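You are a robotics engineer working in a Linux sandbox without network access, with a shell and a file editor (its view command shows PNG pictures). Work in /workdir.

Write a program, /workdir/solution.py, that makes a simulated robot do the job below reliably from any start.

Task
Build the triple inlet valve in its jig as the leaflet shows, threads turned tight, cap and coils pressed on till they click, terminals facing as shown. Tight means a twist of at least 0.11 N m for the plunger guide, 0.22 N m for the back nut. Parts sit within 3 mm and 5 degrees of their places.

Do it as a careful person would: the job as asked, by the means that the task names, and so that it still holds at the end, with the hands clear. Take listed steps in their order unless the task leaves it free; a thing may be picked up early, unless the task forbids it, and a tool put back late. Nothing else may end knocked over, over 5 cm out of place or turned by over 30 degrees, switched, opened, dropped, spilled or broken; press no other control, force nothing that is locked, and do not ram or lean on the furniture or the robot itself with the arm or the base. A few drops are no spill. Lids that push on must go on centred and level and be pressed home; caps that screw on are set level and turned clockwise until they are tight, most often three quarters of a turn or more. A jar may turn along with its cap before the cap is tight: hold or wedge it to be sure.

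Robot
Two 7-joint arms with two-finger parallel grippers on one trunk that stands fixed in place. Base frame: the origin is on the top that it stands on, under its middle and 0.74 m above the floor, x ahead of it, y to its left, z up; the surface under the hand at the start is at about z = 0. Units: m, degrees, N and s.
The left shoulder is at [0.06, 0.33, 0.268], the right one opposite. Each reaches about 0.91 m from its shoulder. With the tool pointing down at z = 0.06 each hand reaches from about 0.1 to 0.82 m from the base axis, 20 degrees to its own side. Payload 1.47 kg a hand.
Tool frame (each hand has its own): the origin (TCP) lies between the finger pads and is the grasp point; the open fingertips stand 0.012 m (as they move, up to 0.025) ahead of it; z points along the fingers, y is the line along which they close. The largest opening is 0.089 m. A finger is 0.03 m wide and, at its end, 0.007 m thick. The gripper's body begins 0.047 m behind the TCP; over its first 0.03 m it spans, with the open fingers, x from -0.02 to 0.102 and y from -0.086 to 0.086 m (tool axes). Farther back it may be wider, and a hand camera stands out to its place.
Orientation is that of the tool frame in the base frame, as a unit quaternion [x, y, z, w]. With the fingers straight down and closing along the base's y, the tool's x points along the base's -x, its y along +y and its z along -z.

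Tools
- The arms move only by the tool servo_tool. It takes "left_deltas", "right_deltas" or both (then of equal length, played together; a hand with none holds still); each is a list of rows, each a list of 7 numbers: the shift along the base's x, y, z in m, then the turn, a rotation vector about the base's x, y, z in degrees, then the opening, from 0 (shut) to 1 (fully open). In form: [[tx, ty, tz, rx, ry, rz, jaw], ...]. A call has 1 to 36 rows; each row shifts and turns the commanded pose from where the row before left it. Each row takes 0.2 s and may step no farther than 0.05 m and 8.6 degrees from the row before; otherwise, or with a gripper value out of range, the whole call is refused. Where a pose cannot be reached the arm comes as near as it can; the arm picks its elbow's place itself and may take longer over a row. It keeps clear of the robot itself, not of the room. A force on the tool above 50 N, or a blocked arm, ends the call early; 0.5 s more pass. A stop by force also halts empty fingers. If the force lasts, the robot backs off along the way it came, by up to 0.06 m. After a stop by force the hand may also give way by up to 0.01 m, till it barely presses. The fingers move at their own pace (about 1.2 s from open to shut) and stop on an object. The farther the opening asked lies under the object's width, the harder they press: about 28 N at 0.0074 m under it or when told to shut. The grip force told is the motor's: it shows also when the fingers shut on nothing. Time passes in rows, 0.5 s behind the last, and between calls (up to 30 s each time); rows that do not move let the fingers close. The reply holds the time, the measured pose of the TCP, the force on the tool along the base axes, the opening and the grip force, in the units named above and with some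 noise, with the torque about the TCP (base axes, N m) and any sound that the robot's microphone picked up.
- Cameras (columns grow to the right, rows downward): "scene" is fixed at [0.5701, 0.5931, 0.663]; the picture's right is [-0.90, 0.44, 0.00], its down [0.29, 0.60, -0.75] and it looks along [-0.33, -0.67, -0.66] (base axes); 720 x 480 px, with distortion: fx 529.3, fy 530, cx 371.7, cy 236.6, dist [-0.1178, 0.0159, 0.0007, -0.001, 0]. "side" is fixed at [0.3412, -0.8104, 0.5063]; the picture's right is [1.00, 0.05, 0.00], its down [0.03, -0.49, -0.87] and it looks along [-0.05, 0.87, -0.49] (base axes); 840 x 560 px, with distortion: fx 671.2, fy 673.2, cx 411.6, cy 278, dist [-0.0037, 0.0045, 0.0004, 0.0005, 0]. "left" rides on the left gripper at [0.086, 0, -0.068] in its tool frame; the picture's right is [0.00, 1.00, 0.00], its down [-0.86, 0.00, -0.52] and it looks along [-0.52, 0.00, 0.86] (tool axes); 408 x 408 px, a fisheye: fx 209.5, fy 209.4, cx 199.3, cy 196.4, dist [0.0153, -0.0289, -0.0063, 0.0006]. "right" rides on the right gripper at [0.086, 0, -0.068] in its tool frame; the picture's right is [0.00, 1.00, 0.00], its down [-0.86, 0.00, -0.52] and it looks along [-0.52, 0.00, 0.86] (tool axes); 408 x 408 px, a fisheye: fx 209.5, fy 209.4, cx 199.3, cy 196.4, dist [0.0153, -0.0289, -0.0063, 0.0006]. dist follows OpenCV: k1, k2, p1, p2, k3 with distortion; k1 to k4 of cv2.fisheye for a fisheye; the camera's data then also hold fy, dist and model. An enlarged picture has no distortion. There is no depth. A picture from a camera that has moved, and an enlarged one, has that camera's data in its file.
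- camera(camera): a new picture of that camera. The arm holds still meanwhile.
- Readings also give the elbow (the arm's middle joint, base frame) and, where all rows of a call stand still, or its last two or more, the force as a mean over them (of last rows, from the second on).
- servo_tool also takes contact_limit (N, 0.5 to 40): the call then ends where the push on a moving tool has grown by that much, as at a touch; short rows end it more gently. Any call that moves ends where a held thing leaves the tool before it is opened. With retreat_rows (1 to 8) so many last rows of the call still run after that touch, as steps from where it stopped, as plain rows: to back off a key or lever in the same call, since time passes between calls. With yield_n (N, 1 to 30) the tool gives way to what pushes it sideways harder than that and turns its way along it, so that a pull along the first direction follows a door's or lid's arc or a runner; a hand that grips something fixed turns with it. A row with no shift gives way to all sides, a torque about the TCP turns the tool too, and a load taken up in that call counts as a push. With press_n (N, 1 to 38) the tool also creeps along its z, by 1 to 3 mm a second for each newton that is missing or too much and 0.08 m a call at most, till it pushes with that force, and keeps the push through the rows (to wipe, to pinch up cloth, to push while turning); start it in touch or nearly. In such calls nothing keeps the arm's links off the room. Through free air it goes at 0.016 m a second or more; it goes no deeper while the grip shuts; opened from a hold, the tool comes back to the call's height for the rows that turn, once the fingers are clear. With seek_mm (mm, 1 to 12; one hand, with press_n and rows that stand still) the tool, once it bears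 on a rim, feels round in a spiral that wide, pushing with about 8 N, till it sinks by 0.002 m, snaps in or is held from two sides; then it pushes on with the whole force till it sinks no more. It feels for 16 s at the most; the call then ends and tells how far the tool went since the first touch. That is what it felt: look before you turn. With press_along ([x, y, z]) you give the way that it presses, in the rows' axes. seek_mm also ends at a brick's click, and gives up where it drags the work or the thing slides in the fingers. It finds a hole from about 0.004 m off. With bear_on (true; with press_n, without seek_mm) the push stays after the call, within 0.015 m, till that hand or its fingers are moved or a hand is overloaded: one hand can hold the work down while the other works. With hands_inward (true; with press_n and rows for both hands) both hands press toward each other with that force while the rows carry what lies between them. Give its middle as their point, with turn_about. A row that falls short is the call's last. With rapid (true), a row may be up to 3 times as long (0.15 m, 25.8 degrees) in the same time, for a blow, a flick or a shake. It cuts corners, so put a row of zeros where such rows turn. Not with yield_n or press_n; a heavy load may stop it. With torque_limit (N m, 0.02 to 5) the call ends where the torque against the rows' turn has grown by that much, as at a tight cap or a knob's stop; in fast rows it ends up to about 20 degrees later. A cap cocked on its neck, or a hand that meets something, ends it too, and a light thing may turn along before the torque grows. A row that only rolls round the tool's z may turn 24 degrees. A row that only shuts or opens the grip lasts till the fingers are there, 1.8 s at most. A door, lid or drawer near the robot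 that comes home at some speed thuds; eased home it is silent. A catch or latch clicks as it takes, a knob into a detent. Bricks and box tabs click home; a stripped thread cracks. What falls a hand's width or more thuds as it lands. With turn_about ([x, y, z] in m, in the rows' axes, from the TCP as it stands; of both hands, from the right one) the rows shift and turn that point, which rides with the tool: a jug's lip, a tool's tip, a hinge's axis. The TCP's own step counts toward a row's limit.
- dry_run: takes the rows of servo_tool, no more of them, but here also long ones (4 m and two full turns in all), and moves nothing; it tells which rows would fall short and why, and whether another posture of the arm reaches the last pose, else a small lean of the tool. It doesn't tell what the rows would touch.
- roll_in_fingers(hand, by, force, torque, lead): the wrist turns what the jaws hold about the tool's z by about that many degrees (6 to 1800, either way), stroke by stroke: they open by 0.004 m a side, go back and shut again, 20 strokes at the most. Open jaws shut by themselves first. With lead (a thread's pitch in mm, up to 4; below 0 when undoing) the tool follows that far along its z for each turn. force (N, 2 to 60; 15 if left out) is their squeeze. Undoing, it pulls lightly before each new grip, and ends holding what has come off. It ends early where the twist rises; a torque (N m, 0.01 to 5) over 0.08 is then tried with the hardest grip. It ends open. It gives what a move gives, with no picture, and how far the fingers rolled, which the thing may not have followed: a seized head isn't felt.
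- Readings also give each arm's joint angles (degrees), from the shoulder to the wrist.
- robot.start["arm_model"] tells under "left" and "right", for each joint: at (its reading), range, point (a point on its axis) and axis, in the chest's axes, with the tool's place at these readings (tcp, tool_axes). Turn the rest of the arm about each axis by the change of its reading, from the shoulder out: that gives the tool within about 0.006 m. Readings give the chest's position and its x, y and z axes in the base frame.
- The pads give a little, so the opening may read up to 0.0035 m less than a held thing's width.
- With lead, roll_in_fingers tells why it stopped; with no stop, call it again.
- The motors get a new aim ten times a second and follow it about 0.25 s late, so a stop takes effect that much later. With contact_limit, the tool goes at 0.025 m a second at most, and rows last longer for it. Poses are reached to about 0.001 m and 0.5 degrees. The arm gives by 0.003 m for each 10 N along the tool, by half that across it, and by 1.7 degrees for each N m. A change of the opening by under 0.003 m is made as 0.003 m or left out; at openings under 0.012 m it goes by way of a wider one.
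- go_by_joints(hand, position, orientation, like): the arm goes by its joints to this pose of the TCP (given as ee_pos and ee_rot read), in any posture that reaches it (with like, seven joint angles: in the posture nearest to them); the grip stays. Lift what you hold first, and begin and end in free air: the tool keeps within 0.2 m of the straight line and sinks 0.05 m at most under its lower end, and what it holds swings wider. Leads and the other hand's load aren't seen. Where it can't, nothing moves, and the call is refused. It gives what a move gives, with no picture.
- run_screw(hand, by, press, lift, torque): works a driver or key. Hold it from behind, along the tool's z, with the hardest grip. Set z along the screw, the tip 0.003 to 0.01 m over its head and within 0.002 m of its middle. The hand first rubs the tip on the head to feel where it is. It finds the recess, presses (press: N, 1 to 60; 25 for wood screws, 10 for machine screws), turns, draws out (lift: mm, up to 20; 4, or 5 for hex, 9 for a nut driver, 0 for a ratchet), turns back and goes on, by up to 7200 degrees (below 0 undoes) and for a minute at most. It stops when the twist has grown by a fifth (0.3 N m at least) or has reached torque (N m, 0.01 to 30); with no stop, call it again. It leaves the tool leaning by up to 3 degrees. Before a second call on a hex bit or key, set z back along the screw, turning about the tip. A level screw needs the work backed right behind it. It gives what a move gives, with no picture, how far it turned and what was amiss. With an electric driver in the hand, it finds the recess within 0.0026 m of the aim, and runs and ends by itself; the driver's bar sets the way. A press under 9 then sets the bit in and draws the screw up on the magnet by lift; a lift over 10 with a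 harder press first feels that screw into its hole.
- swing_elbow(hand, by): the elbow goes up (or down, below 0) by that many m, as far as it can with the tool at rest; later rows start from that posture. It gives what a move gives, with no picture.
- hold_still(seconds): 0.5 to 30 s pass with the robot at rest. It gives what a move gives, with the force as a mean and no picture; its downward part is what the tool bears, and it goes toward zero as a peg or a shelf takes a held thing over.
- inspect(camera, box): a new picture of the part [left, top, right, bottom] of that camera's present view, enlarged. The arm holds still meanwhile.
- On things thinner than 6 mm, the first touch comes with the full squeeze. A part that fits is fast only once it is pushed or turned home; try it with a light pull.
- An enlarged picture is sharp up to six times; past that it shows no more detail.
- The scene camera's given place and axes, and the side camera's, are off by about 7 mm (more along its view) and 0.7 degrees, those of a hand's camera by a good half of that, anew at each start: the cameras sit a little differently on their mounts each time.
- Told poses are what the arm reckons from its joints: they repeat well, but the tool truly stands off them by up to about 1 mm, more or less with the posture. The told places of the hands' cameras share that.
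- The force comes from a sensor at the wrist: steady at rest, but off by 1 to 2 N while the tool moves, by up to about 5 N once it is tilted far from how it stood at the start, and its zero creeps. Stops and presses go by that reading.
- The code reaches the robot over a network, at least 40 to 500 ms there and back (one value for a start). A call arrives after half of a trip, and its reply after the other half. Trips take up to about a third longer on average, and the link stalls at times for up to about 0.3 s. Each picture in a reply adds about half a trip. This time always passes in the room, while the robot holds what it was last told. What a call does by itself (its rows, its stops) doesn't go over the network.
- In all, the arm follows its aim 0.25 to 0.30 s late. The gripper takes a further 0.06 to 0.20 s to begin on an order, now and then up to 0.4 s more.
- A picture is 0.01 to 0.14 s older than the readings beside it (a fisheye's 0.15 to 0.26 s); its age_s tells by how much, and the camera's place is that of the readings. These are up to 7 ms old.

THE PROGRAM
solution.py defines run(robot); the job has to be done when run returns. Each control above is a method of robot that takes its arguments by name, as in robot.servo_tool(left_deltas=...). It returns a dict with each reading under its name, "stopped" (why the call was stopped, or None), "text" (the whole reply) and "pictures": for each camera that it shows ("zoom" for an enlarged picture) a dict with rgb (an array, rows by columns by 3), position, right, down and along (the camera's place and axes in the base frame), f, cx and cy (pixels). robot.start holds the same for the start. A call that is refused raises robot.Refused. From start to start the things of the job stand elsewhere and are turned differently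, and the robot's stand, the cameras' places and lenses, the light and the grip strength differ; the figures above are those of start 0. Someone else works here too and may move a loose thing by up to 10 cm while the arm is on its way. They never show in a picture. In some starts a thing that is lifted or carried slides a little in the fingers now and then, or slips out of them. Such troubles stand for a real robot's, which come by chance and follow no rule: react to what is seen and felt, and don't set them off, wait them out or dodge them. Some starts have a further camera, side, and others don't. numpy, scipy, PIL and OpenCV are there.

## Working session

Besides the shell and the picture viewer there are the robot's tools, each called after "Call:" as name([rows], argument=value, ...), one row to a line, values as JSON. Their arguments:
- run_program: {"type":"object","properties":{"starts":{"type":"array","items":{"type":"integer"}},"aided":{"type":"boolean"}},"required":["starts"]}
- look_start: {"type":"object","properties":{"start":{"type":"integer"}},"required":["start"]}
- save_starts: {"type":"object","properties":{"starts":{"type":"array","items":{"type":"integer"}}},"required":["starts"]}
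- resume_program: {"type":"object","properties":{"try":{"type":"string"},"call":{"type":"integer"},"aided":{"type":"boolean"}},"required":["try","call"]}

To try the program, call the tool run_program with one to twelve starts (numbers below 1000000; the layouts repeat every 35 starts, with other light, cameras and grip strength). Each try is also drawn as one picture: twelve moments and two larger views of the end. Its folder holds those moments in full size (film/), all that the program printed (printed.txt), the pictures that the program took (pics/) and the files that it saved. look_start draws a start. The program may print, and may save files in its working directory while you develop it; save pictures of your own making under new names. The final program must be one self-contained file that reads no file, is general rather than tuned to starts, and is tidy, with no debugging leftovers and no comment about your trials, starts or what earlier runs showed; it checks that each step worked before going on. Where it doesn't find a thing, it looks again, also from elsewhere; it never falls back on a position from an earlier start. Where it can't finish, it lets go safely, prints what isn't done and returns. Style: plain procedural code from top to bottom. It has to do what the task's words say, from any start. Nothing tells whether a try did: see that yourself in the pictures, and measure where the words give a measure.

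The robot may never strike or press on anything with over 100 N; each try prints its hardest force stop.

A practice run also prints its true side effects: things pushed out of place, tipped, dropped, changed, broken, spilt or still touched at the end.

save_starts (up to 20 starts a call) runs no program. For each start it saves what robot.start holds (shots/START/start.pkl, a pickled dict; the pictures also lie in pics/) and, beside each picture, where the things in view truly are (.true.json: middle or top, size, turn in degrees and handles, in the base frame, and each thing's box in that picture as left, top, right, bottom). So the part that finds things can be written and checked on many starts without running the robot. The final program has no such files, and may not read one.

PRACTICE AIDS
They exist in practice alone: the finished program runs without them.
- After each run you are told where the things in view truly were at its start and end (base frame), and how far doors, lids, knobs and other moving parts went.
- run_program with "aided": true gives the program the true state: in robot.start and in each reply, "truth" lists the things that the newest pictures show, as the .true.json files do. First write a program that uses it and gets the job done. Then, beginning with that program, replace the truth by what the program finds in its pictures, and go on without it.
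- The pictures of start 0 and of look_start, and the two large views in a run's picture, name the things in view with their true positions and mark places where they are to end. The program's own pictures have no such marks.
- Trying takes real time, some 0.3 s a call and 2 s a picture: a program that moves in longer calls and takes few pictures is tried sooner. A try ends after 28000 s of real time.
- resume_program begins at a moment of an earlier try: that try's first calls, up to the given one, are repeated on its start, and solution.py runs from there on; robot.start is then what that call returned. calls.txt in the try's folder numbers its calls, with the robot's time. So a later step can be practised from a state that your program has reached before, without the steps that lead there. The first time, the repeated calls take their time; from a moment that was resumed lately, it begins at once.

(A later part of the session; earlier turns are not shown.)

View /workdir/dev/a.png

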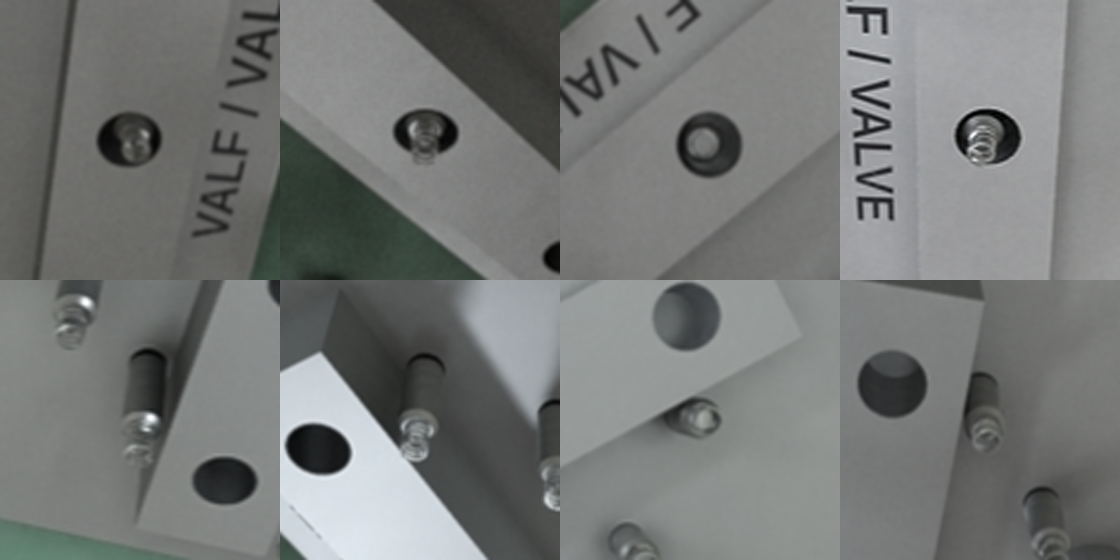

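```bash
cd /workdir; wc -c src/*; cat src/z_run.py; cat src/i_handle.py
```

```text
 1252 src/a_head.py
 8259 src/b_shapes.py
11010 src/c_vision.py
13251 src/d_search.py
 9021 src/e_map.py
10686 src/f_arm.py
 8556 src/g_survey.py
 7296 src/h_grip.py
12266 src/i_handle.py
 8886 src/j_mount.py
 3108 src/z_run.py
93591 total


# ---------------------------------------------------------------- the job

WHOLE_BENCH = (np.array([250.0, 0, 0]), 1000)
PATIENCE = 4500  # seconds after which a step that has gone wrong is not taken up again


def look_round():
    """Finds the jig, sets the cameras right on it, and then finds all the rest."""
    if not all_of('jig'):
        for hand in HANDS:
            move(hand, [above(ARM[hand]['pose'], TRAVEL_HEIGHT - ARM[hand]['pose'][2, 3])], rest=0)
        MAP['pictures'] = survey(*WHOLE_BENCH)
        find_things(MAP['pictures'], ['jig', 'body'])
    if not all_of('jig'):
        raise Setback('the jig is not to be seen')
    map_clutter()
    for hand in HANDS[::-1]:
        if not ARM[hand]['calibrated']:
            calibrate(hand)
    pics = MAP.pop('pictures')
    for pic in pics:
        pic['eye'] = pic['tool'] @ ARM[pic['hand']]['mount']
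    for body in all_of('body'):
        forget(body)
    find_things(pics, list(LOOKS)[1:])
    map_clutter()
    for doubtful in [thing for thing in THINGS if thing['loose'] and thing['score'] < 0.615]:
        examine(doubtful)
    follow_leads(pics, *WHOLE_BENCH)
    if missing():
        look_again(*WHOLE_BENCH)


def next_part(kind):
    """A loose part of this kind, the least troublesome and nearest one; it looks again for what has gone astray."""
    while MAP['lost'] and missing():
        look_again(MAP['lost'][-1] * (1, 1, 0), 170)
        MAP['lost'].pop()
    MAP['lost'].clear()
    if not all_of(kind, loose=True) and kind in missing():
        look_again(*WHOLE_BENCH)
    if not all_of(kind, loose=True):
        raise Setback('no loose %s is to be found' % kind)
    thing = min(all_of(kind, loose=True), key=lambda t: (t.get('tries', 0), norm(middle_of(t) - base_of(kind)['pose'][:3, 3])))
    thing['tries'] = thing.get('tries', 0) + 1
    return thing


def take_step(kind, spot):
    if not all(arm['calibrated'] for arm in ARM.values()):
        look_round()
    for thing in [t for t in THINGS if t['loose'] and floor_at(middle_of(t)) and kind == 'body' != t['kind'] and 'tries' not in t]:
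        thing['tries'] = 0
        shift(thing)
    begun = [thing for thing in all_of(kind, loose=False) if not thing['done']]
    make_fast(begun[0] if begun else insert(next_part(kind), spot), spot)


def run(robot):
    connect(robot)
    steps = list(STEPS)
    while steps and LINK['setbacks'] < (8 if LINK['time'] < PATIENCE else 1):
        try:
            if LINK['setbacks']:
                free_hands()
            take_step(*steps[0])
            steps, LINK['setbacks'] = steps[1:], 0
        except (Setback, robot.Refused) as trouble:
            LINK['setbacks'] += 1
            print('Setback with the %s: %s.' % (steps[0][0], trouble))
    for _ in range(3):
        try:
            free_hands()
            for hand in HANDS:
                park(hand)
            break
        except (Setback, robot.Refused) as trouble:
            print('Setback in clearing the hands: %s.' % trouble)
    print('Not done: %s.' % ', '.join(kind for kind, _ in steps) if steps else 'The valve is built.')


# ---------------------------------------------------------------- picking up and putting down

def look_at(thing, hand):
    """Brings what is known of a loose thing and its neighbours up to date from a close picture;
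    if it does not look as expected, it counts as fallen."""
    pic = close_up(hand, middle_of(thing), MODELS[thing['kind']]['radius'] + 22)
    score, T = locate(thing['kind'], pic, thing['pose'], 8, thing)
    thing['fallen'] = not thing.pop('examined', False) and score < 0.6
    thing.update(pose=T if score > LIKELY else thing['pose'], score=SURE + 0.05)
    for near in THINGS:
        if near['loose'] and near is not thing and in_frame(pic, project(pic, middle_of(near)), 40):
            score, T = locate(near['kind'], pic, near['pose'], 4, near)
            near['pose'] = T if score > LIKELY + 0.04 else near['pose']


def doubted(thing):
    """Marks a thing as one that has to be examined before it is taken."""
    thing['fallen'] = True
    return thing


def fit_held(hand, slack, axes):
    """Where the picture shows the held thing, in the tool's frame, and the share of its edges that it shows."""
    held = ARM[hand]['held']
    model, expected = MODELS[held['kind']], ARM[hand]['pose'] @ held['in_hand']
    pic = close_up(hand, apply(expected, model['middle']), model['radius'] + 8)
    T, share, _ = fit(model, expected, [pic], slack, [finger_blockers(pic)], axes, start=1.0)
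    return inverse(pic['tool']) @ T, share


def grips_it(hand):
    arm, grip = ARM[hand], ARM[hand]['held']['grip']
    return arm['grip'] > 0.8 and min(-5, 4 - grip['give']) < arm['width'] - grip['width'] < 2.8


def pick_up(thing, hand, held):
    """Looks once more, takes the thing and lifts it. Gives False, untouched, if the plan no longer suits it."""
    arm, grip, planned = ARM[hand], held['grip'], thing['pose']
    map_room()
    set_opening(hand, grip['width'] + 8)
    travel(hand, hover_over(planned @ inverse(held['in_hand']), arm['jaw']), rest=1)
    set_opening(hand, next((width for width in np.linspace(max(grip['width'] + 25, 55), arm['jaw'], 4)
                            if has_room(arm['pose'], hand_points(arm['jaw'], width))), arm['jaw']))
    look_at(thing, hand)
    if thing['fallen']:
        return False
    grasp = thing['pose'] @ inverse(held['in_hand'])
    map_room(but=thing)
    opening = next((grip['width'] + extra for extra in (14, 10, 7)
                    if has_room(above(grasp, 0.5), hand_points(grip['width'], grip['width'] + extra))), None)
    if opening is None or norm(turn_of(thing['pose'] @ inverse(planned))) > 12:
        return False
    set_opening(hand, opening)
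    way = [above(grasp, CLEAR) @ pose((0, 0, -20)), above(grasp, CLEAR), grasp]
    refused = objection(hand, way)
    if refused or move(hand, way, step=5, contact_limit=5)['stopped'] and arm['pose'][2, 3] > grasp[2, 3] + 1.5:
        arm['failed'].append(stance(hand, grasp))
        thing['fallen'] = not refused
        raise Setback('the hand did not get down to the %s' % thing['kind'])
    set_opening(hand, grip['width'] - grip['give'])
    forget(thing)
    arm['held'] = held
    held['in_hand'] = inverse(arm['pose']) @ thing['pose']
    held['in_hand'][1, 3] -= apply(held['in_hand'], grip['line']).mean(0)[1]
    if not grips_it(hand):
        raise Setback('the fingers did not close on the %s' % thing['kind'])
    yaw_slack = 3 if LOOKS[thing['kind']]['spin'] or abs(planned[2, 2]) < 0.9 else 0
    held['in_hand'], held['share'] = fit_held(hand, (1.5, 1.5, 0, 0, 0, yaw_slack), np.eye(3))
    if draw_up(hand)['stopped'] or not grips_it(hand):
        raise Setback('the %s did not come up' % thing['kind'])
    map_room()
    return True


def has_slid(hand):
    """Compares the held thing's place in the fingers with where it was, and notes the new one if it has moved."""
    held, axes = ARM[hand]['held'], ARM[hand]['pose'][:3, :3]
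    if not grips_it(hand):
        raise Setback('the %s slipped out of the fingers' % held['kind'])
    now, share = fit_held(hand, (2, 0.3, 0.3, 0, 3, 0), axes)
    corners = MODELS[held['kind']]['rough']
    slid = norm(apply(now, corners) - apply(held['in_hand'], corners), axis=1).mean() > 0.9 or share < 0.7 * held['share']
    if slid:
        held['in_hand'] = fit_held(hand, (4, 0.3, 4, 0, 10, 0), axes)[0]
    return slid


def let_go(hand, at):
    """Opens the fingers, notes the thing in this pose and draws the hand up."""
    arm = ARM[hand]
    held, arm['held'] = arm['held'], None
    thing = dict(kind=held['kind'], pose=at, score=1.0, loose=True)
    THINGS.append(thing)
    set_opening(hand, held['grip']['width'] + 6)
    draw_up(hand)
    map_room()
    return thing


def put_down(hand, goals):
    """Sets the held thing on the mat in the handiest of these poses; gives None if the arm can serve none."""
    held = ARM[hand]['held']
    goal = goal_for(hand, held, goals, (0,), [])
    if goal is None:
        return None
    travel(hand, hover_over(goal @ inverse(held['in_hand']), held['grip']['width']))
    has_slid(hand)
    end = goal @ inverse(held['in_hand'])
    move(hand, [above(end, 15)])
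    move(hand, [above(end, -2.5)], step=4, contact_limit=3)
    touched_early = ARM[hand]['pose'][2, 3] > end[2, 3] + 5
    thing = let_go(hand, resting(held['kind'], goal[:3, :3], apply(goal, MODELS[held['kind']]['middle'])))
    return doubted(thing) if touched_early or goal[2, 2] < 0.9 else thing


def rest_goals(kind, up, near):
    """Poses on free mat with this side up. What lies on its side is laid across the nearer arm's reach."""
    tipped, goals = rest_turns(kind, up)[0], []
    for spot in free_spots(near):
        outward = unit(min((spot[:2] - s for s in SHOULDER.values()), key=norm))
        turns = [turn(z=yaw) @ tipped for yaw in np.arange(0, 360, 20) + DICE.uniform(0, 20)]
        goals += [resting(kind, R, spot) for R in turns if abs(up[2]) > 0.9 or abs(R[:2, 2] @ outward) < 0.5]
    return goals


def set_aside(hand):
    """Puts the held thing down on free mat, on the side that is nearest to how it hangs, or else where it lay."""
    held = ARM[hand]['held']
    now, looks = ARM[hand]['pose'] @ held['in_hand'], LOOKS[held['kind']]
    for up in sorted(np.array(looks['rests'] + looks['odd'], float), key=lambda r: -r @ now[2, :3]):
        thing = put_down(hand, rest_goals(held['kind'], up, now[:3, 3])) or put_down(hand, [held['home']])
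        if thing:
            return thing
    raise Setback('there is no place to put the %s down' % held['kind'])


def top_end_is_free(kind, T):
    """Whether a hand can lean over the top end of a thing that lies in this pose, as it must to stand it up."""
    heading, at = np.degrees(np.arctan2(T[1, 2], T[0, 2])), apply(T, MODELS[kind]['middle']) + 24 * UP
    leaned = [pose(at, down(heading, -32)), pose(at, down(heading + 180, 53))]
    return all(has_room(E, hand_points(20)) and any(comfortable(hand, E) and strain(hand, E) < 2.5 for hand in HANDS) for E in leaned)


def shift(thing):
    """Turns the thing a step towards upright, or else takes it into the open; gives it as it then lies, or None.
    A squat thing may be let go with a small gap under it, where the fingertips reach lower than its foot."""
    kind = thing['kind']
    map_room(but=thing)
    options = grasps(thing, GRIPS[kind], (0, 15, -15, 30, -30, 38, -37, 45, 52, 60), range(-16, 17, 2))
    rests = np.array(LOOKS[kind]['rests'] + LOOKS[kind]['odd'])
    now, gaps = np.argmax(rests @ thing['pose'][2, :3]), (0,) if kind in ('body', 'plunger', 'guide') else (0, 4, 8)
    for k, gap in itertools.product(range(now + 1), gaps):
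        if k == now:
            MAP['taken'].append(middle_of(thing))
        goals = [above(goal, gap) for goal in rest_goals(kind, rests[k], middle_of(thing))]
        if k == now and abs(rests[k, 2]) < 0.9:
            goals = [goal for goal in goals if top_end_is_free(kind, goal)] or goals
        hand, held = plan(thing, options if goals else [], goals)
        if hand:
            return (put_down(hand, goals) or set_aside(hand)) if pick_up(thing, hand, held) else thing
    return None


def drags(thing):
    """Tool poses with the shut fingertips on the thing, each with a pull that takes it towards open ground."""
    middle, own, shape = middle_of(thing), heights_of([thing]), hand_points(0)
    room = ndimage.distance_transform_edt(MAP['exact'] < floor_at(middle) + 3)
    pulls = [35 * turn(z=angle)[:, 0] for angle in np.arange(0, 360, 15) + DICE.uniform(0, 15)]
    for pull in sorted(pulls, key=lambda pull: -room[map_cells(middle + pull)] - 0.2 * room[map_cells(middle + pull / 2)])[:12]:
        gaps = [gap_under(shifted(thing['pose'], share * pull), MODELS[thing['kind']]['rough'], 'exact') for share in (0, 0.3, 0.6, 1)]
        if min(gaps) > min(gaps[0], 0) - 7:
            for lean, offset, heading in itertools.product((0, 25, -25), (0, 6, -6, 12, -12), DICE.permutation(24) * 15):
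                T = pose(middle, down(heading, lean)) @ pose((offset, 0, -tip_ahead(0)))
                tips = apply(T, shape[0])
                T = above(T, (own[map_cells(tips)] - tips[:, 2]).max())
                if all(has_room(shifted(T, share * pull - UP), shape) for share in (0, 0.5, 1)):
                    yield T, pull


def nudge(thing):
    """Drags a thing out of a place where no grip has room; gives it, or None if the fingertips cannot get there either."""
    map_room(but=thing)
    refused = dict(left=[], right=[])
    for T, pull in drags(thing):
        for hand in sorted(HANDS, key=lambda hand: strain(hand, T)):
            if comfortable(hand, T) and comfortable(hand, shifted(T, pull)) and can_reach(hand, T, 1, refused[hand]):
                map_room()
                set_opening(hand, 0)
                travel(hand, hover_over(T, 0), rest=1)
                thing.update(fallen=True, pose=shifted(thing['pose'], pull / 2))
                move(hand, [above(T, CLEAR)], step=10)
                move(hand, [above(T, -3)], step=2, contact_limit=3)
                move(hand, [shifted(ARM[hand]['aim'], pull)], step=4, contact_limit=10)
                draw_up(hand)
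                return thing
    return None


def make_way(thing):
    """Moves a neighbour that may keep the hands from the thing."""
    def gap(t):
        return norm(middle_of(t) - middle_of(thing)) - MODELS[t['kind']]['radius']

    if not any(map(shift, sorted((t for t in THINGS if t['loose'] and t is not thing and gap(t) < 90), key=gap)[:3])):
        raise Setback('no hand can get at the %s' % thing['kind'])
    return thing


def fetch(thing, goals, sweep):
    """Ends holding the thing in its mounting grip; gives the hand and the goal that it can serve."""
    for _ in range(12):
        for hand in HANDS:
            right_wrist(hand)
        if thing.get('fallen') and not examine(thing):
            MAP['lost'].append(middle_of(thing))
            raise Setback('the %s is not where it was seen' % thing['kind'])
        map_room(but=thing)
        options = grasps(thing, GRIPS[thing['kind']][:1], [0], [0, 5, -5]) if thing['pose'][2, 2] > 0.998 else []
        hand, held = plan(thing, options, goals, sweep)
        if not hand and thing.get('examined'):
            thing = shift(thing) or nudge(thing) or make_way(thing)
        elif not hand:
            thing = shift(thing) or doubted(thing)
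        elif pick_up(thing, hand, held):
            goal = goal_for(hand, held, goals, sweep, [])
            if goal is not None and held['share'] > 0.3:
                return hand, goal
            thing = set_aside(hand)
    raise Setback('the %s could not be brought into a good grip' % thing['kind'])


def free_hands():
    """After a setback: draws the hands up, notes where a thing got lost and puts down what is still held."""
    for hand, arm in ARM.items():
        play(hand, still(hand, 2))
        if arm['held'] and not grips_it(hand):
            MAP['lost'].append(arm['pose'][:3, 3])
            set_opening(hand, max(arm['width'], arm['held']['grip']['width']) + 6)
            arm['held'] = None
        map_room()
        if gap_under(arm['pose'], bulk(hand), 'tight') < 25:
            draw_up(hand)
        right_wrist(hand)
        if arm['held']:
            set_aside(hand)
```

```bash
cd /workdir; cat src/j_mount.py; cat src/h_grip.py
```

```text
# ---------------------------------------------------------------- mounting

ANY_YAW = range(0, 360, 15)
# Heights of a part's foot in the body's frame (the body's own in the jig's). seat: when home; entry: where it first
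# meets the valve; engaged: under which it has found its way in; lowest: how far the fingers take it.
# twist: what it is tightened to, in N m; soft: it bears only a light push.
PLACES = {
    'body': dict(seat=8, entry=30, engaged=10, lowest=6, yaws=[0]),
    'bracket': dict(seat=37.1, entry=54.7, engaged=39, lowest=35, yaws=[0, 180]),
    'nut': dict(seat=46.2, entry=61.7, engaged=55, lowest=48, yaws=ANY_YAW, twist=0.3),
    'limiter': dict(seat=36.2, entry=61.7, engaged=59.5, lowest=57.8, yaws=ANY_YAW),
    'filter': dict(seat=47.2, entry=61.7, engaged=58, lowest=55.3, yaws=ANY_YAW),
    'cap': dict(seat=56.8, entry=61.7, engaged=58, lowest=54, yaws=ANY_YAW, clicks=True),
    'diaphragm': dict(seat=36.2, entry=41.8, engaged=38.5, lowest=35.8, yaws=ANY_YAW, soft=True),
    'plunger': dict(seat=42.7, entry=49.2, engaged=45.5, lowest=42, yaws=ANY_YAW, soft=True),
    'guide': dict(seat=34, entry=72.6, engaged=41, lowest=34, yaws=ANY_YAW, twist=0.16),
    'coil': dict(seat=52, entry=81, engaged=60, lowest=50, yaws=[0], clicks=True),
}
STROKE, PITCH = 120, 2.0
STEPS = [('body', (0, 0))] + [(kind, (INLET, 0)) for kind in ('bracket', 'nut', 'limiter', 'filter', 'cap')] + [
    (kind, (0, y)) for kind in ('diaphragm', 'plunger', 'guide', 'coil') for y in CUPS]


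def base_of(kind):
    return all_of('jig' if kind == 'body' else 'body', loose=False)[0]


def sight_base(hand, base, spot):
    """Fits the jig or the body afresh, as this hand sees it now."""
    pic, held = close_up(hand, apply(base['pose'], (*spot, 36)), 95 if base['kind'] == 'jig' else 55), ARM[hand]['held']
    hidden = blockers_in(pic, base) + ([(MODELS[held['kind']], pic['tool'] @ held['in_hand'])] if held else [])
    T, share, _ = fit(MODELS[base['kind']], base['pose'], [pic], (1.5, 1.5, 0, 0, 0, 0.3), [hidden], start=1.0)
    if share < 0.25:
        raise Setback('the %s cannot be made out' % base['kind'])
    for thing in THINGS:
        if thing is not base and thing['kind'] in PLACES and not thing['loose']:
            thing['pose'] = T @ inverse(base['pose']) @ thing['pose']
    base['pose'] = T


def tips_at(seat, height, width, rotation):
    """The tool pose that has its fingertips this high over a seat."""
    return pose(seat[:3, 3] + UP * (height + tip_ahead(width)), rotation)


def lower_onto(hand, base, spot, facing):
    """Carries the held part over its place and lowers it till it is engaged."""
    arm, held = ARM[hand], ARM[hand]['held']
    place = PLACES[held['kind']]

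    def tool_at(height):
        return base['pose'] @ pose((*spot, height), facing) @ inverse(held['in_hand'])

    def foot():
        return (inverse(base['pose']) @ arm['pose'] @ held['in_hand'])[2, 3]

    travel(hand, tool_at(place['entry'] + 35))
    if has_slid(hand):
        if tool_at(0)[2, 2] > -0.97:
            raise Setback('the %s has turned in the fingers' % held['kind'])
        move(hand, [tool_at(place['entry'] + 35)], rest=3)
    sight_base(hand, base, spot)
    LINK['clicked'] = False
    for height, step in ((place['entry'] + 12, 15), (place['entry'] + 3, 5)):
        if move(hand, [tool_at(height)], step=step)['stopped'] or not grips_it(hand):
            raise Setback('the %s did not get down to its place' % held['kind'])
    move(hand, [tool_at(place['lowest'])], step=3, contact_limit=3 if 'soft' in place else 4)
    if foot() > place['engaged'] and grips_it(hand):
        play(hand, still(hand, 3), press_n=4 if 'soft' in place else 9, seek_mm=3, press_along=[0, 0, -1])
    if foot() > place['engaged'] + 3 * ('clicks' in place) or not grips_it(hand):
        raise Setback('the %s did not go into its place' % held['kind'])
    if held['kind'] == 'nut' and foot() < place['lowest'] + 1.2:
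        held['in_hand'] = held['in_hand'] @ pose(2 * MODELS['nut']['middle'], turn(x=180))
        raise Setback('the nut slides past the thread, so it is upside down')


def press_till_click(hand):
    for force in (14, 24, 31, 37):
        if not LINK['clicked']:
            play(hand, still(hand, 8), press_n=force, press_along=[0, 0, -1])
    return LINK['clicked']


def insert(thing, spot):
    """Puts a loose part into its place and lets go; one that slips out right over its place may have got there too."""
    kind = thing['kind']
    place, base = PLACES[kind], base_of(kind)
    goals = [base['pose'] @ pose((*spot, max(place['seat'], place['lowest'])), turn(z=yaw)) for yaw in place['yaws']]
    hand, goal = fetch(thing, goals, range(-STROKE // 2, STROKE // 2 + 1, 30) if 'twist' in place else (0,))
    arm, facing = ARM[hand], (inverse(base['pose']) @ goal)[:3, :3]
    try:
        lower_onto(hand, base, spot, facing)
    except Setback:
        if grips_it(hand) or norm((arm['pose'] @ arm['held']['in_hand'] - goal)[:2, 3]) > 10:
            raise
    guided = grips_it(hand)
    fast = guided and press_till_click(hand) if 'clicks' in place else 'twist' not in place and kind != 'diaphragm'
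    thing = let_go(hand, base['pose'] @ pose((*spot, place['seat']), facing))
    thing.update(loose=False, hand=hand, rotation=down(yaw_of(arm['pose'])), guided=guided, fast=fast, done=False)
    return thing


def sight_seat(thing, base, spot):
    """Where a part really stands in its place; if it is not to be seen there from three sides, it counts as lost."""
    kind, hand, place, grip = thing['kind'], thing['hand'], PLACES[thing['kind']], GRIPS[thing['kind']][0]
    gripped = thing['pose'] @ pose((grip['line'][0, 0], 0, max(place['lowest'] - place['seat'], 0)))
    for twist in (0, 60, -60):
        way = way_to(hand, raised(hand, tips_at(gripped, grip['tip'] + HOVER, 0, turn(z=twist) @ thing['rotation'])))
        if way:
            follow(hand, way, 0)
            set_opening(hand, 70)
            sight_base(hand, base, spot)
            pic = close_up(hand, middle_of(thing), MODELS[kind]['radius'] + 15)
            score, T = max((locate(kind, pic, above(thing['pose'], rise), 0, thing, (0.4, 0.4, 3, 0, 0, 4))
                            for rise in (0, 3, 6, 10)), key=lambda s: s[0])
            if score > (0.42 if thing['guided'] else 0.63 if kind == 'guide' else 0.52):
                return T
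    forget(thing)
    MAP['lost'].append(middle_of(thing))
    raise Setback('the %s is not in its place' % kind)


def screw_down(thing, rise):
    """Turns a part clockwise in short strokes, until it takes the twist that it is to have."""
    hand, grip = thing['hand'], GRIPS[thing['kind']][0]
    wound_back = turn(z=STROKE / 2) @ thing['rotation']
    set_opening(hand, grip['width'] + 10)
    move(hand, [tips_at(thing['pose'], rise + grip['tip'] + 35, grip['width'], wound_back)], rest=0)
    for stroke in range(14):
        height = max(rise - stroke * PITCH * STROKE / 360, 0) + grip['tip']
        if move(hand, [tips_at(thing['pose'], height, grip['width'], wound_back)], step=7, rest=0)['stopped']:
            raise Setback('the fingers cannot get round the %s' % thing['kind'])
        reply = LINK['robot'].roll_in_fingers(hand=hand, by=STROKE, force=25, torque=PLACES[thing['kind']]['twist'], lead=PITCH)
        if 'torque asked' in note(reply)['text']:
            return True
    return False


def press_on_top(thing, rise):
    """Pushes a part down with the fingertips; on a coil they stand astride the guide."""
    kind, hand = thing['kind'], thing['hand']
    top, width = rise + MODELS[kind]['rough'][:, 2].max(), 17 if kind == 'coil' else 0
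    set_opening(hand, width)
    move(hand, [tips_at(thing['pose'], top + 20, width, thing['rotation'])])
    move(hand, [tips_at(thing['pose'], top + 7, width, thing['rotation'])], step=7)
    move(hand, [tips_at(thing['pose'], top - 4, width, thing['rotation'])], step=2, contact_limit=3)
    if 'clicks' in PLACES[kind]:
        press_till_click(hand)
    return True


def make_fast(thing, spot):
    """Screws or presses a part that stands in its place, as it needs, until a look shows it home."""
    kind, hand = thing['kind'], thing['hand']
    place, base = PLACES[kind], base_of(kind)
    park(other(hand))
    for _ in range(4):
        seen = sight_seat(thing, base, spot)
        rise = seen[2, 3] - thing['pose'][2, 3]
        if rise < (4.5 if kind == 'plunger' else 2.2) and thing['fast']:
            thing['done'] = True
            return
        if 'twist' not in place and 'clicks' not in place and kind != 'diaphragm':
            break
        thing['fast'] = (screw_down if 'twist' in place else press_on_top)(thing, max(rise, 0))
        draw_up(hand)
    if 'twist' not in place and 'clicks' not in place:
        thing.update(pose=seen, loose=True)
    raise Setback('the %s does not go home' % kind)


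# ---------------------------------------------------------------- choosing a grip

def grip_at(span, width, tip, across=None, x=0.0, give=9.0):
    """span: the heights between which the pads touch; tip: the height of the fingertips; across: the way the jaws
    close, None if any way round will do; give: how far under the width they are told to close."""
    return dict(line=np.array([(x, 0, z) for z in np.arange(*span, 0.5)]), width=width, tip=tip, across=across, give=give)


def end_grip(length):
    return grip_at((length / 2 - 2, length / 2 + 2), length, 0, (0, 0, 1))


# The first grip of each kind is the one to mount it with; the others only serve to move it.
GRIPS = {
    'body': [grip_at((24, 44), 29.8, 28, (0, 1, 0), INLET), grip_at((46, 61), 25.2, 46.5, None, INLET)],
    'bracket': [grip_at((0, 9), 36, 2.2, (1, 0, 0))],
    'nut': [grip_at((0, 9.3), 37.4, 2.5), end_grip(9.3)],
    'limiter': [grip_at((1, 10), 18, 5.5), end_grip(11)],
    'filter': [grip_at((2, 14), 18, 8), end_grip(23), grip_at((15, 23), 3, 16, (0, 1, 0))],
    'cap': [grip_at((0, 17), 31, 7), end_grip(18)],
    'diaphragm': [grip_at((5.5, 13), 13, 7.5, give=3), grip_at((0.5, 5), 18.1, 1.5, give=3), end_grip(13)],
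    'plunger': [grip_at((1, 21), 8, 10)],
    'guide': [grip_at((19, 46), 12.9, 23), grip_at((1, 17), 30.6, 4), end_grip(48)],
    'coil': [grip_at((0, 26.5), 31, 11, (0, 1, 0)), end_grip(26.5)]
            + [grip_at((2, 25), 41.5, 11, (x, 0.87, 0), give=19) for x in (0.5, -0.5)],
}


def grasps(thing, grips, leans, shifts):
    """Tool poses that have room to take the thing, each as deep as it can be, with a cost and its grip."""
    P, model, found = thing['pose'], MODELS[thing['kind']], []
    for order, grip in enumerate(grips):
        line, tip, shape = apply(P, grip['line']), tip_ahead(grip['width']), hand_points(grip['width'], grip['width'] + 8)
        pads, wide = np.vstack(hand_points(grip['width'] + 3)), hand_points(grip['width'], grip['width'] + 16)
        across = P[:3, :3] @ grip['across'] if grip['across'] else np.cross(P[:3, 2], UP)
        headings = np.degrees(np.arctan2(across[1], across[0])) + np.array([90, 270] if abs(across[2]) < 0.3 else [])
        if abs(P[2, 2]) > 0.9 and not grip['across']:
            headings = np.arange(0, 360, 10) + DICE.uniform(0, 10)
        deepest = line.mean(0) - UP * (grip['line'][:, 2].mean() - grip['tip'] if P[2, 2] > 0.9 else 10)
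        for heading, lean, shift in itertools.product(headings, leans, shifts):
            R = down(heading, lean)
            lowest = pose(deepest + shift * turn(z=heading)[:, 0] - tip * R[:, 2], R)
            for rise in np.arange(max(0.0, 0.01 - spare_room(lowest, shape)), 22, 1.0):
                T = above(lowest, rise)
                q = apply(inverse(T), line)
                touch = 0.5 * ((abs(q[:, 0]) < 13.5) & (q[:, 2] < tip)).sum()
                if touch > 3.4 and not colour_at(model, apply(inverse(P) @ T, pads)).any() and has_room(T, shape):
                    found.append((order + (not has_room(T, wide)) + abs(lean) / 40 + abs(shift) / 6 + 6 / touch + rise / 10, T, grip))
                    break
    return found


def strain(hand, T):
    """How awkward a tool pose is for the arm."""
    bearing, distance, _, twist, _ = stance(hand, T)
    inward = -turn(z=bearing)[:, 0] @ T[:3, 2]
    return (((distance - 400) / 200) ** 2 + (twist / 120) ** 2 + (bearing / 110) ** 2 + 3 * inward ** 2 + 6 * max(0, inward - 0.3)
            + (max(0, 25 - column_gap(T)) + max(0, 225 - distance) + max(0, 205 - stance(other(hand), T)[1])) / 10)


def endings(hand, held, goals, sweep=(0,)):
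    """The goals that this hold can serve and the tool's pose at each, the easiest first.
    The hand must have room there when it is turned by each angle of sweep, and a little to spare while it is empty."""
    width, spare, found = held['grip']['width'] + 2, 2 * (held is not ARM[hand]['held']), []
    shape = hand_points(width + spare, width + spare + 14 * (len(sweep) > 1))
    ends = np.reshape(goals, (-1, 4, 4)) @ inverse(held['in_hand'])
    lowest = (ends[:, 2, :3] @ shape[0].T).min(1) + ends[:, 2, 3] + 2.4 - spare
    for k in np.flatnonzero((abs(ends[:, 2, 1]) < 0.1) & (ends[:, 2, 2] < -0.22) & (lowest > 1.2)):
        turned = [above(ends[k], 2.4 - spare) @ pose((0, 0, 0), turn(z=angle)) for angle in sweep]
        if all(comfortable(hand, E) and has_room(E, shape) for E in turned):
            found.append((strain(hand, ends[k]) + 2 * k / len(goals) * (norm((goals[0] - goals[-1])[:, 3]) > 10), goals[k], ends[k]))
    return [(goal, end) for _, goal, end in sorted(found, key=lambda e: e[0])]


def can_reach(hand, T, width, refused):
    """Asks whether the arm can come down to a tool pose with this opening, unless it has refused one much like it."""
    traits, hover = np.r_[stance(hand, T), min(column_gap(T), 25)], hover_over(T, width)
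    if (norm(hover - T) < 35 or len(refused) > 60 or any((abs(traits - known) < (8, 15, 50, 30, 6, 4)).all() for known in refused)
            or any((abs(traits[:5] - known) < (5, 15, 15, 80, 6)).all() for known in ARM[hand]['failed'])):
        return False
    park(other(hand))
    if way_to(hand, hover, [above(T, CLEAR), T], width):
        return True
    refused.append(traits)
    return False


def goal_for(hand, held, goals, sweep, refused):
    return next((goal for goal, end in endings(hand, held, goals, sweep) if can_reach(hand, end, held['grip']['width'], refused)), None)


def plan(thing, options, goals, sweep=(0,)):
    """Chooses a hand and one of the grasps that can serve a goal; after a setback it is readier to try another."""
    picks = [(cost + strain(hand, T) + ((norm(goals[0][:2, 3] - SHOULDER[hand]) - 400) / 200) ** 2
              + DICE.uniform(0, LINK['setbacks']), hand, T, grip)
             for cost, T, grip in options for hand in HANDS if comfortable(hand, T)]
    refused = dict(left=[], right=[])
    for _, hand, T, grip in sorted(picks, key=lambda p: p[0]):
        if thing['pose'][2, 2] < -0.9 and not LOOKS[thing['kind']]['spin']:
            thing['pose'] = resting(thing['kind'], down(np.degrees(np.arctan2(-T[1, 2], -T[0, 2]))), middle_of(thing))
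        held = dict(kind=thing['kind'], in_hand=inverse(T) @ thing['pose'], grip=grip, share=0.0, home=thing['pose'])
        if (endings(hand, held, goals, sweep) and can_reach(hand, T, grip['width'] + 8, refused[hand])
                and goal_for(hand, held, goals, sweep, refused[hand]) is not None):
            return hand, held
    return None, None


def free_spots(near):
    """Places on the mat with room all round, the handiest first."""
    ground, jig = GROUND[::2, ::2], all_of('jig')[0]['pose'][:3, 3]
    free = MAP['tight'][::2 * CELL, ::2 * CELL] < 1
    for point in MAP['taken']:
        free &= norm((ground - point)[..., :2], axis=-1) > 20
    room = ndimage.distance_transform_edt(free) * 2 * CELL
    handy = np.min([abs(norm(ground[..., :2] - s, axis=-1) - 380) for s in SHOULDER.values()], 0)
    merit = np.minimum(room, 85) - 0.1 * handy - 0.05 * norm(ground - near, axis=-1) - 0.08 * norm(ground - jig, axis=-1)
    peaks = (merit == ndimage.maximum_filter(merit, 25)) & (room > 40) & (ground[..., 0] > 120)
    return ground[peaks][np.argsort(-merit[peaks])[:6]]
```

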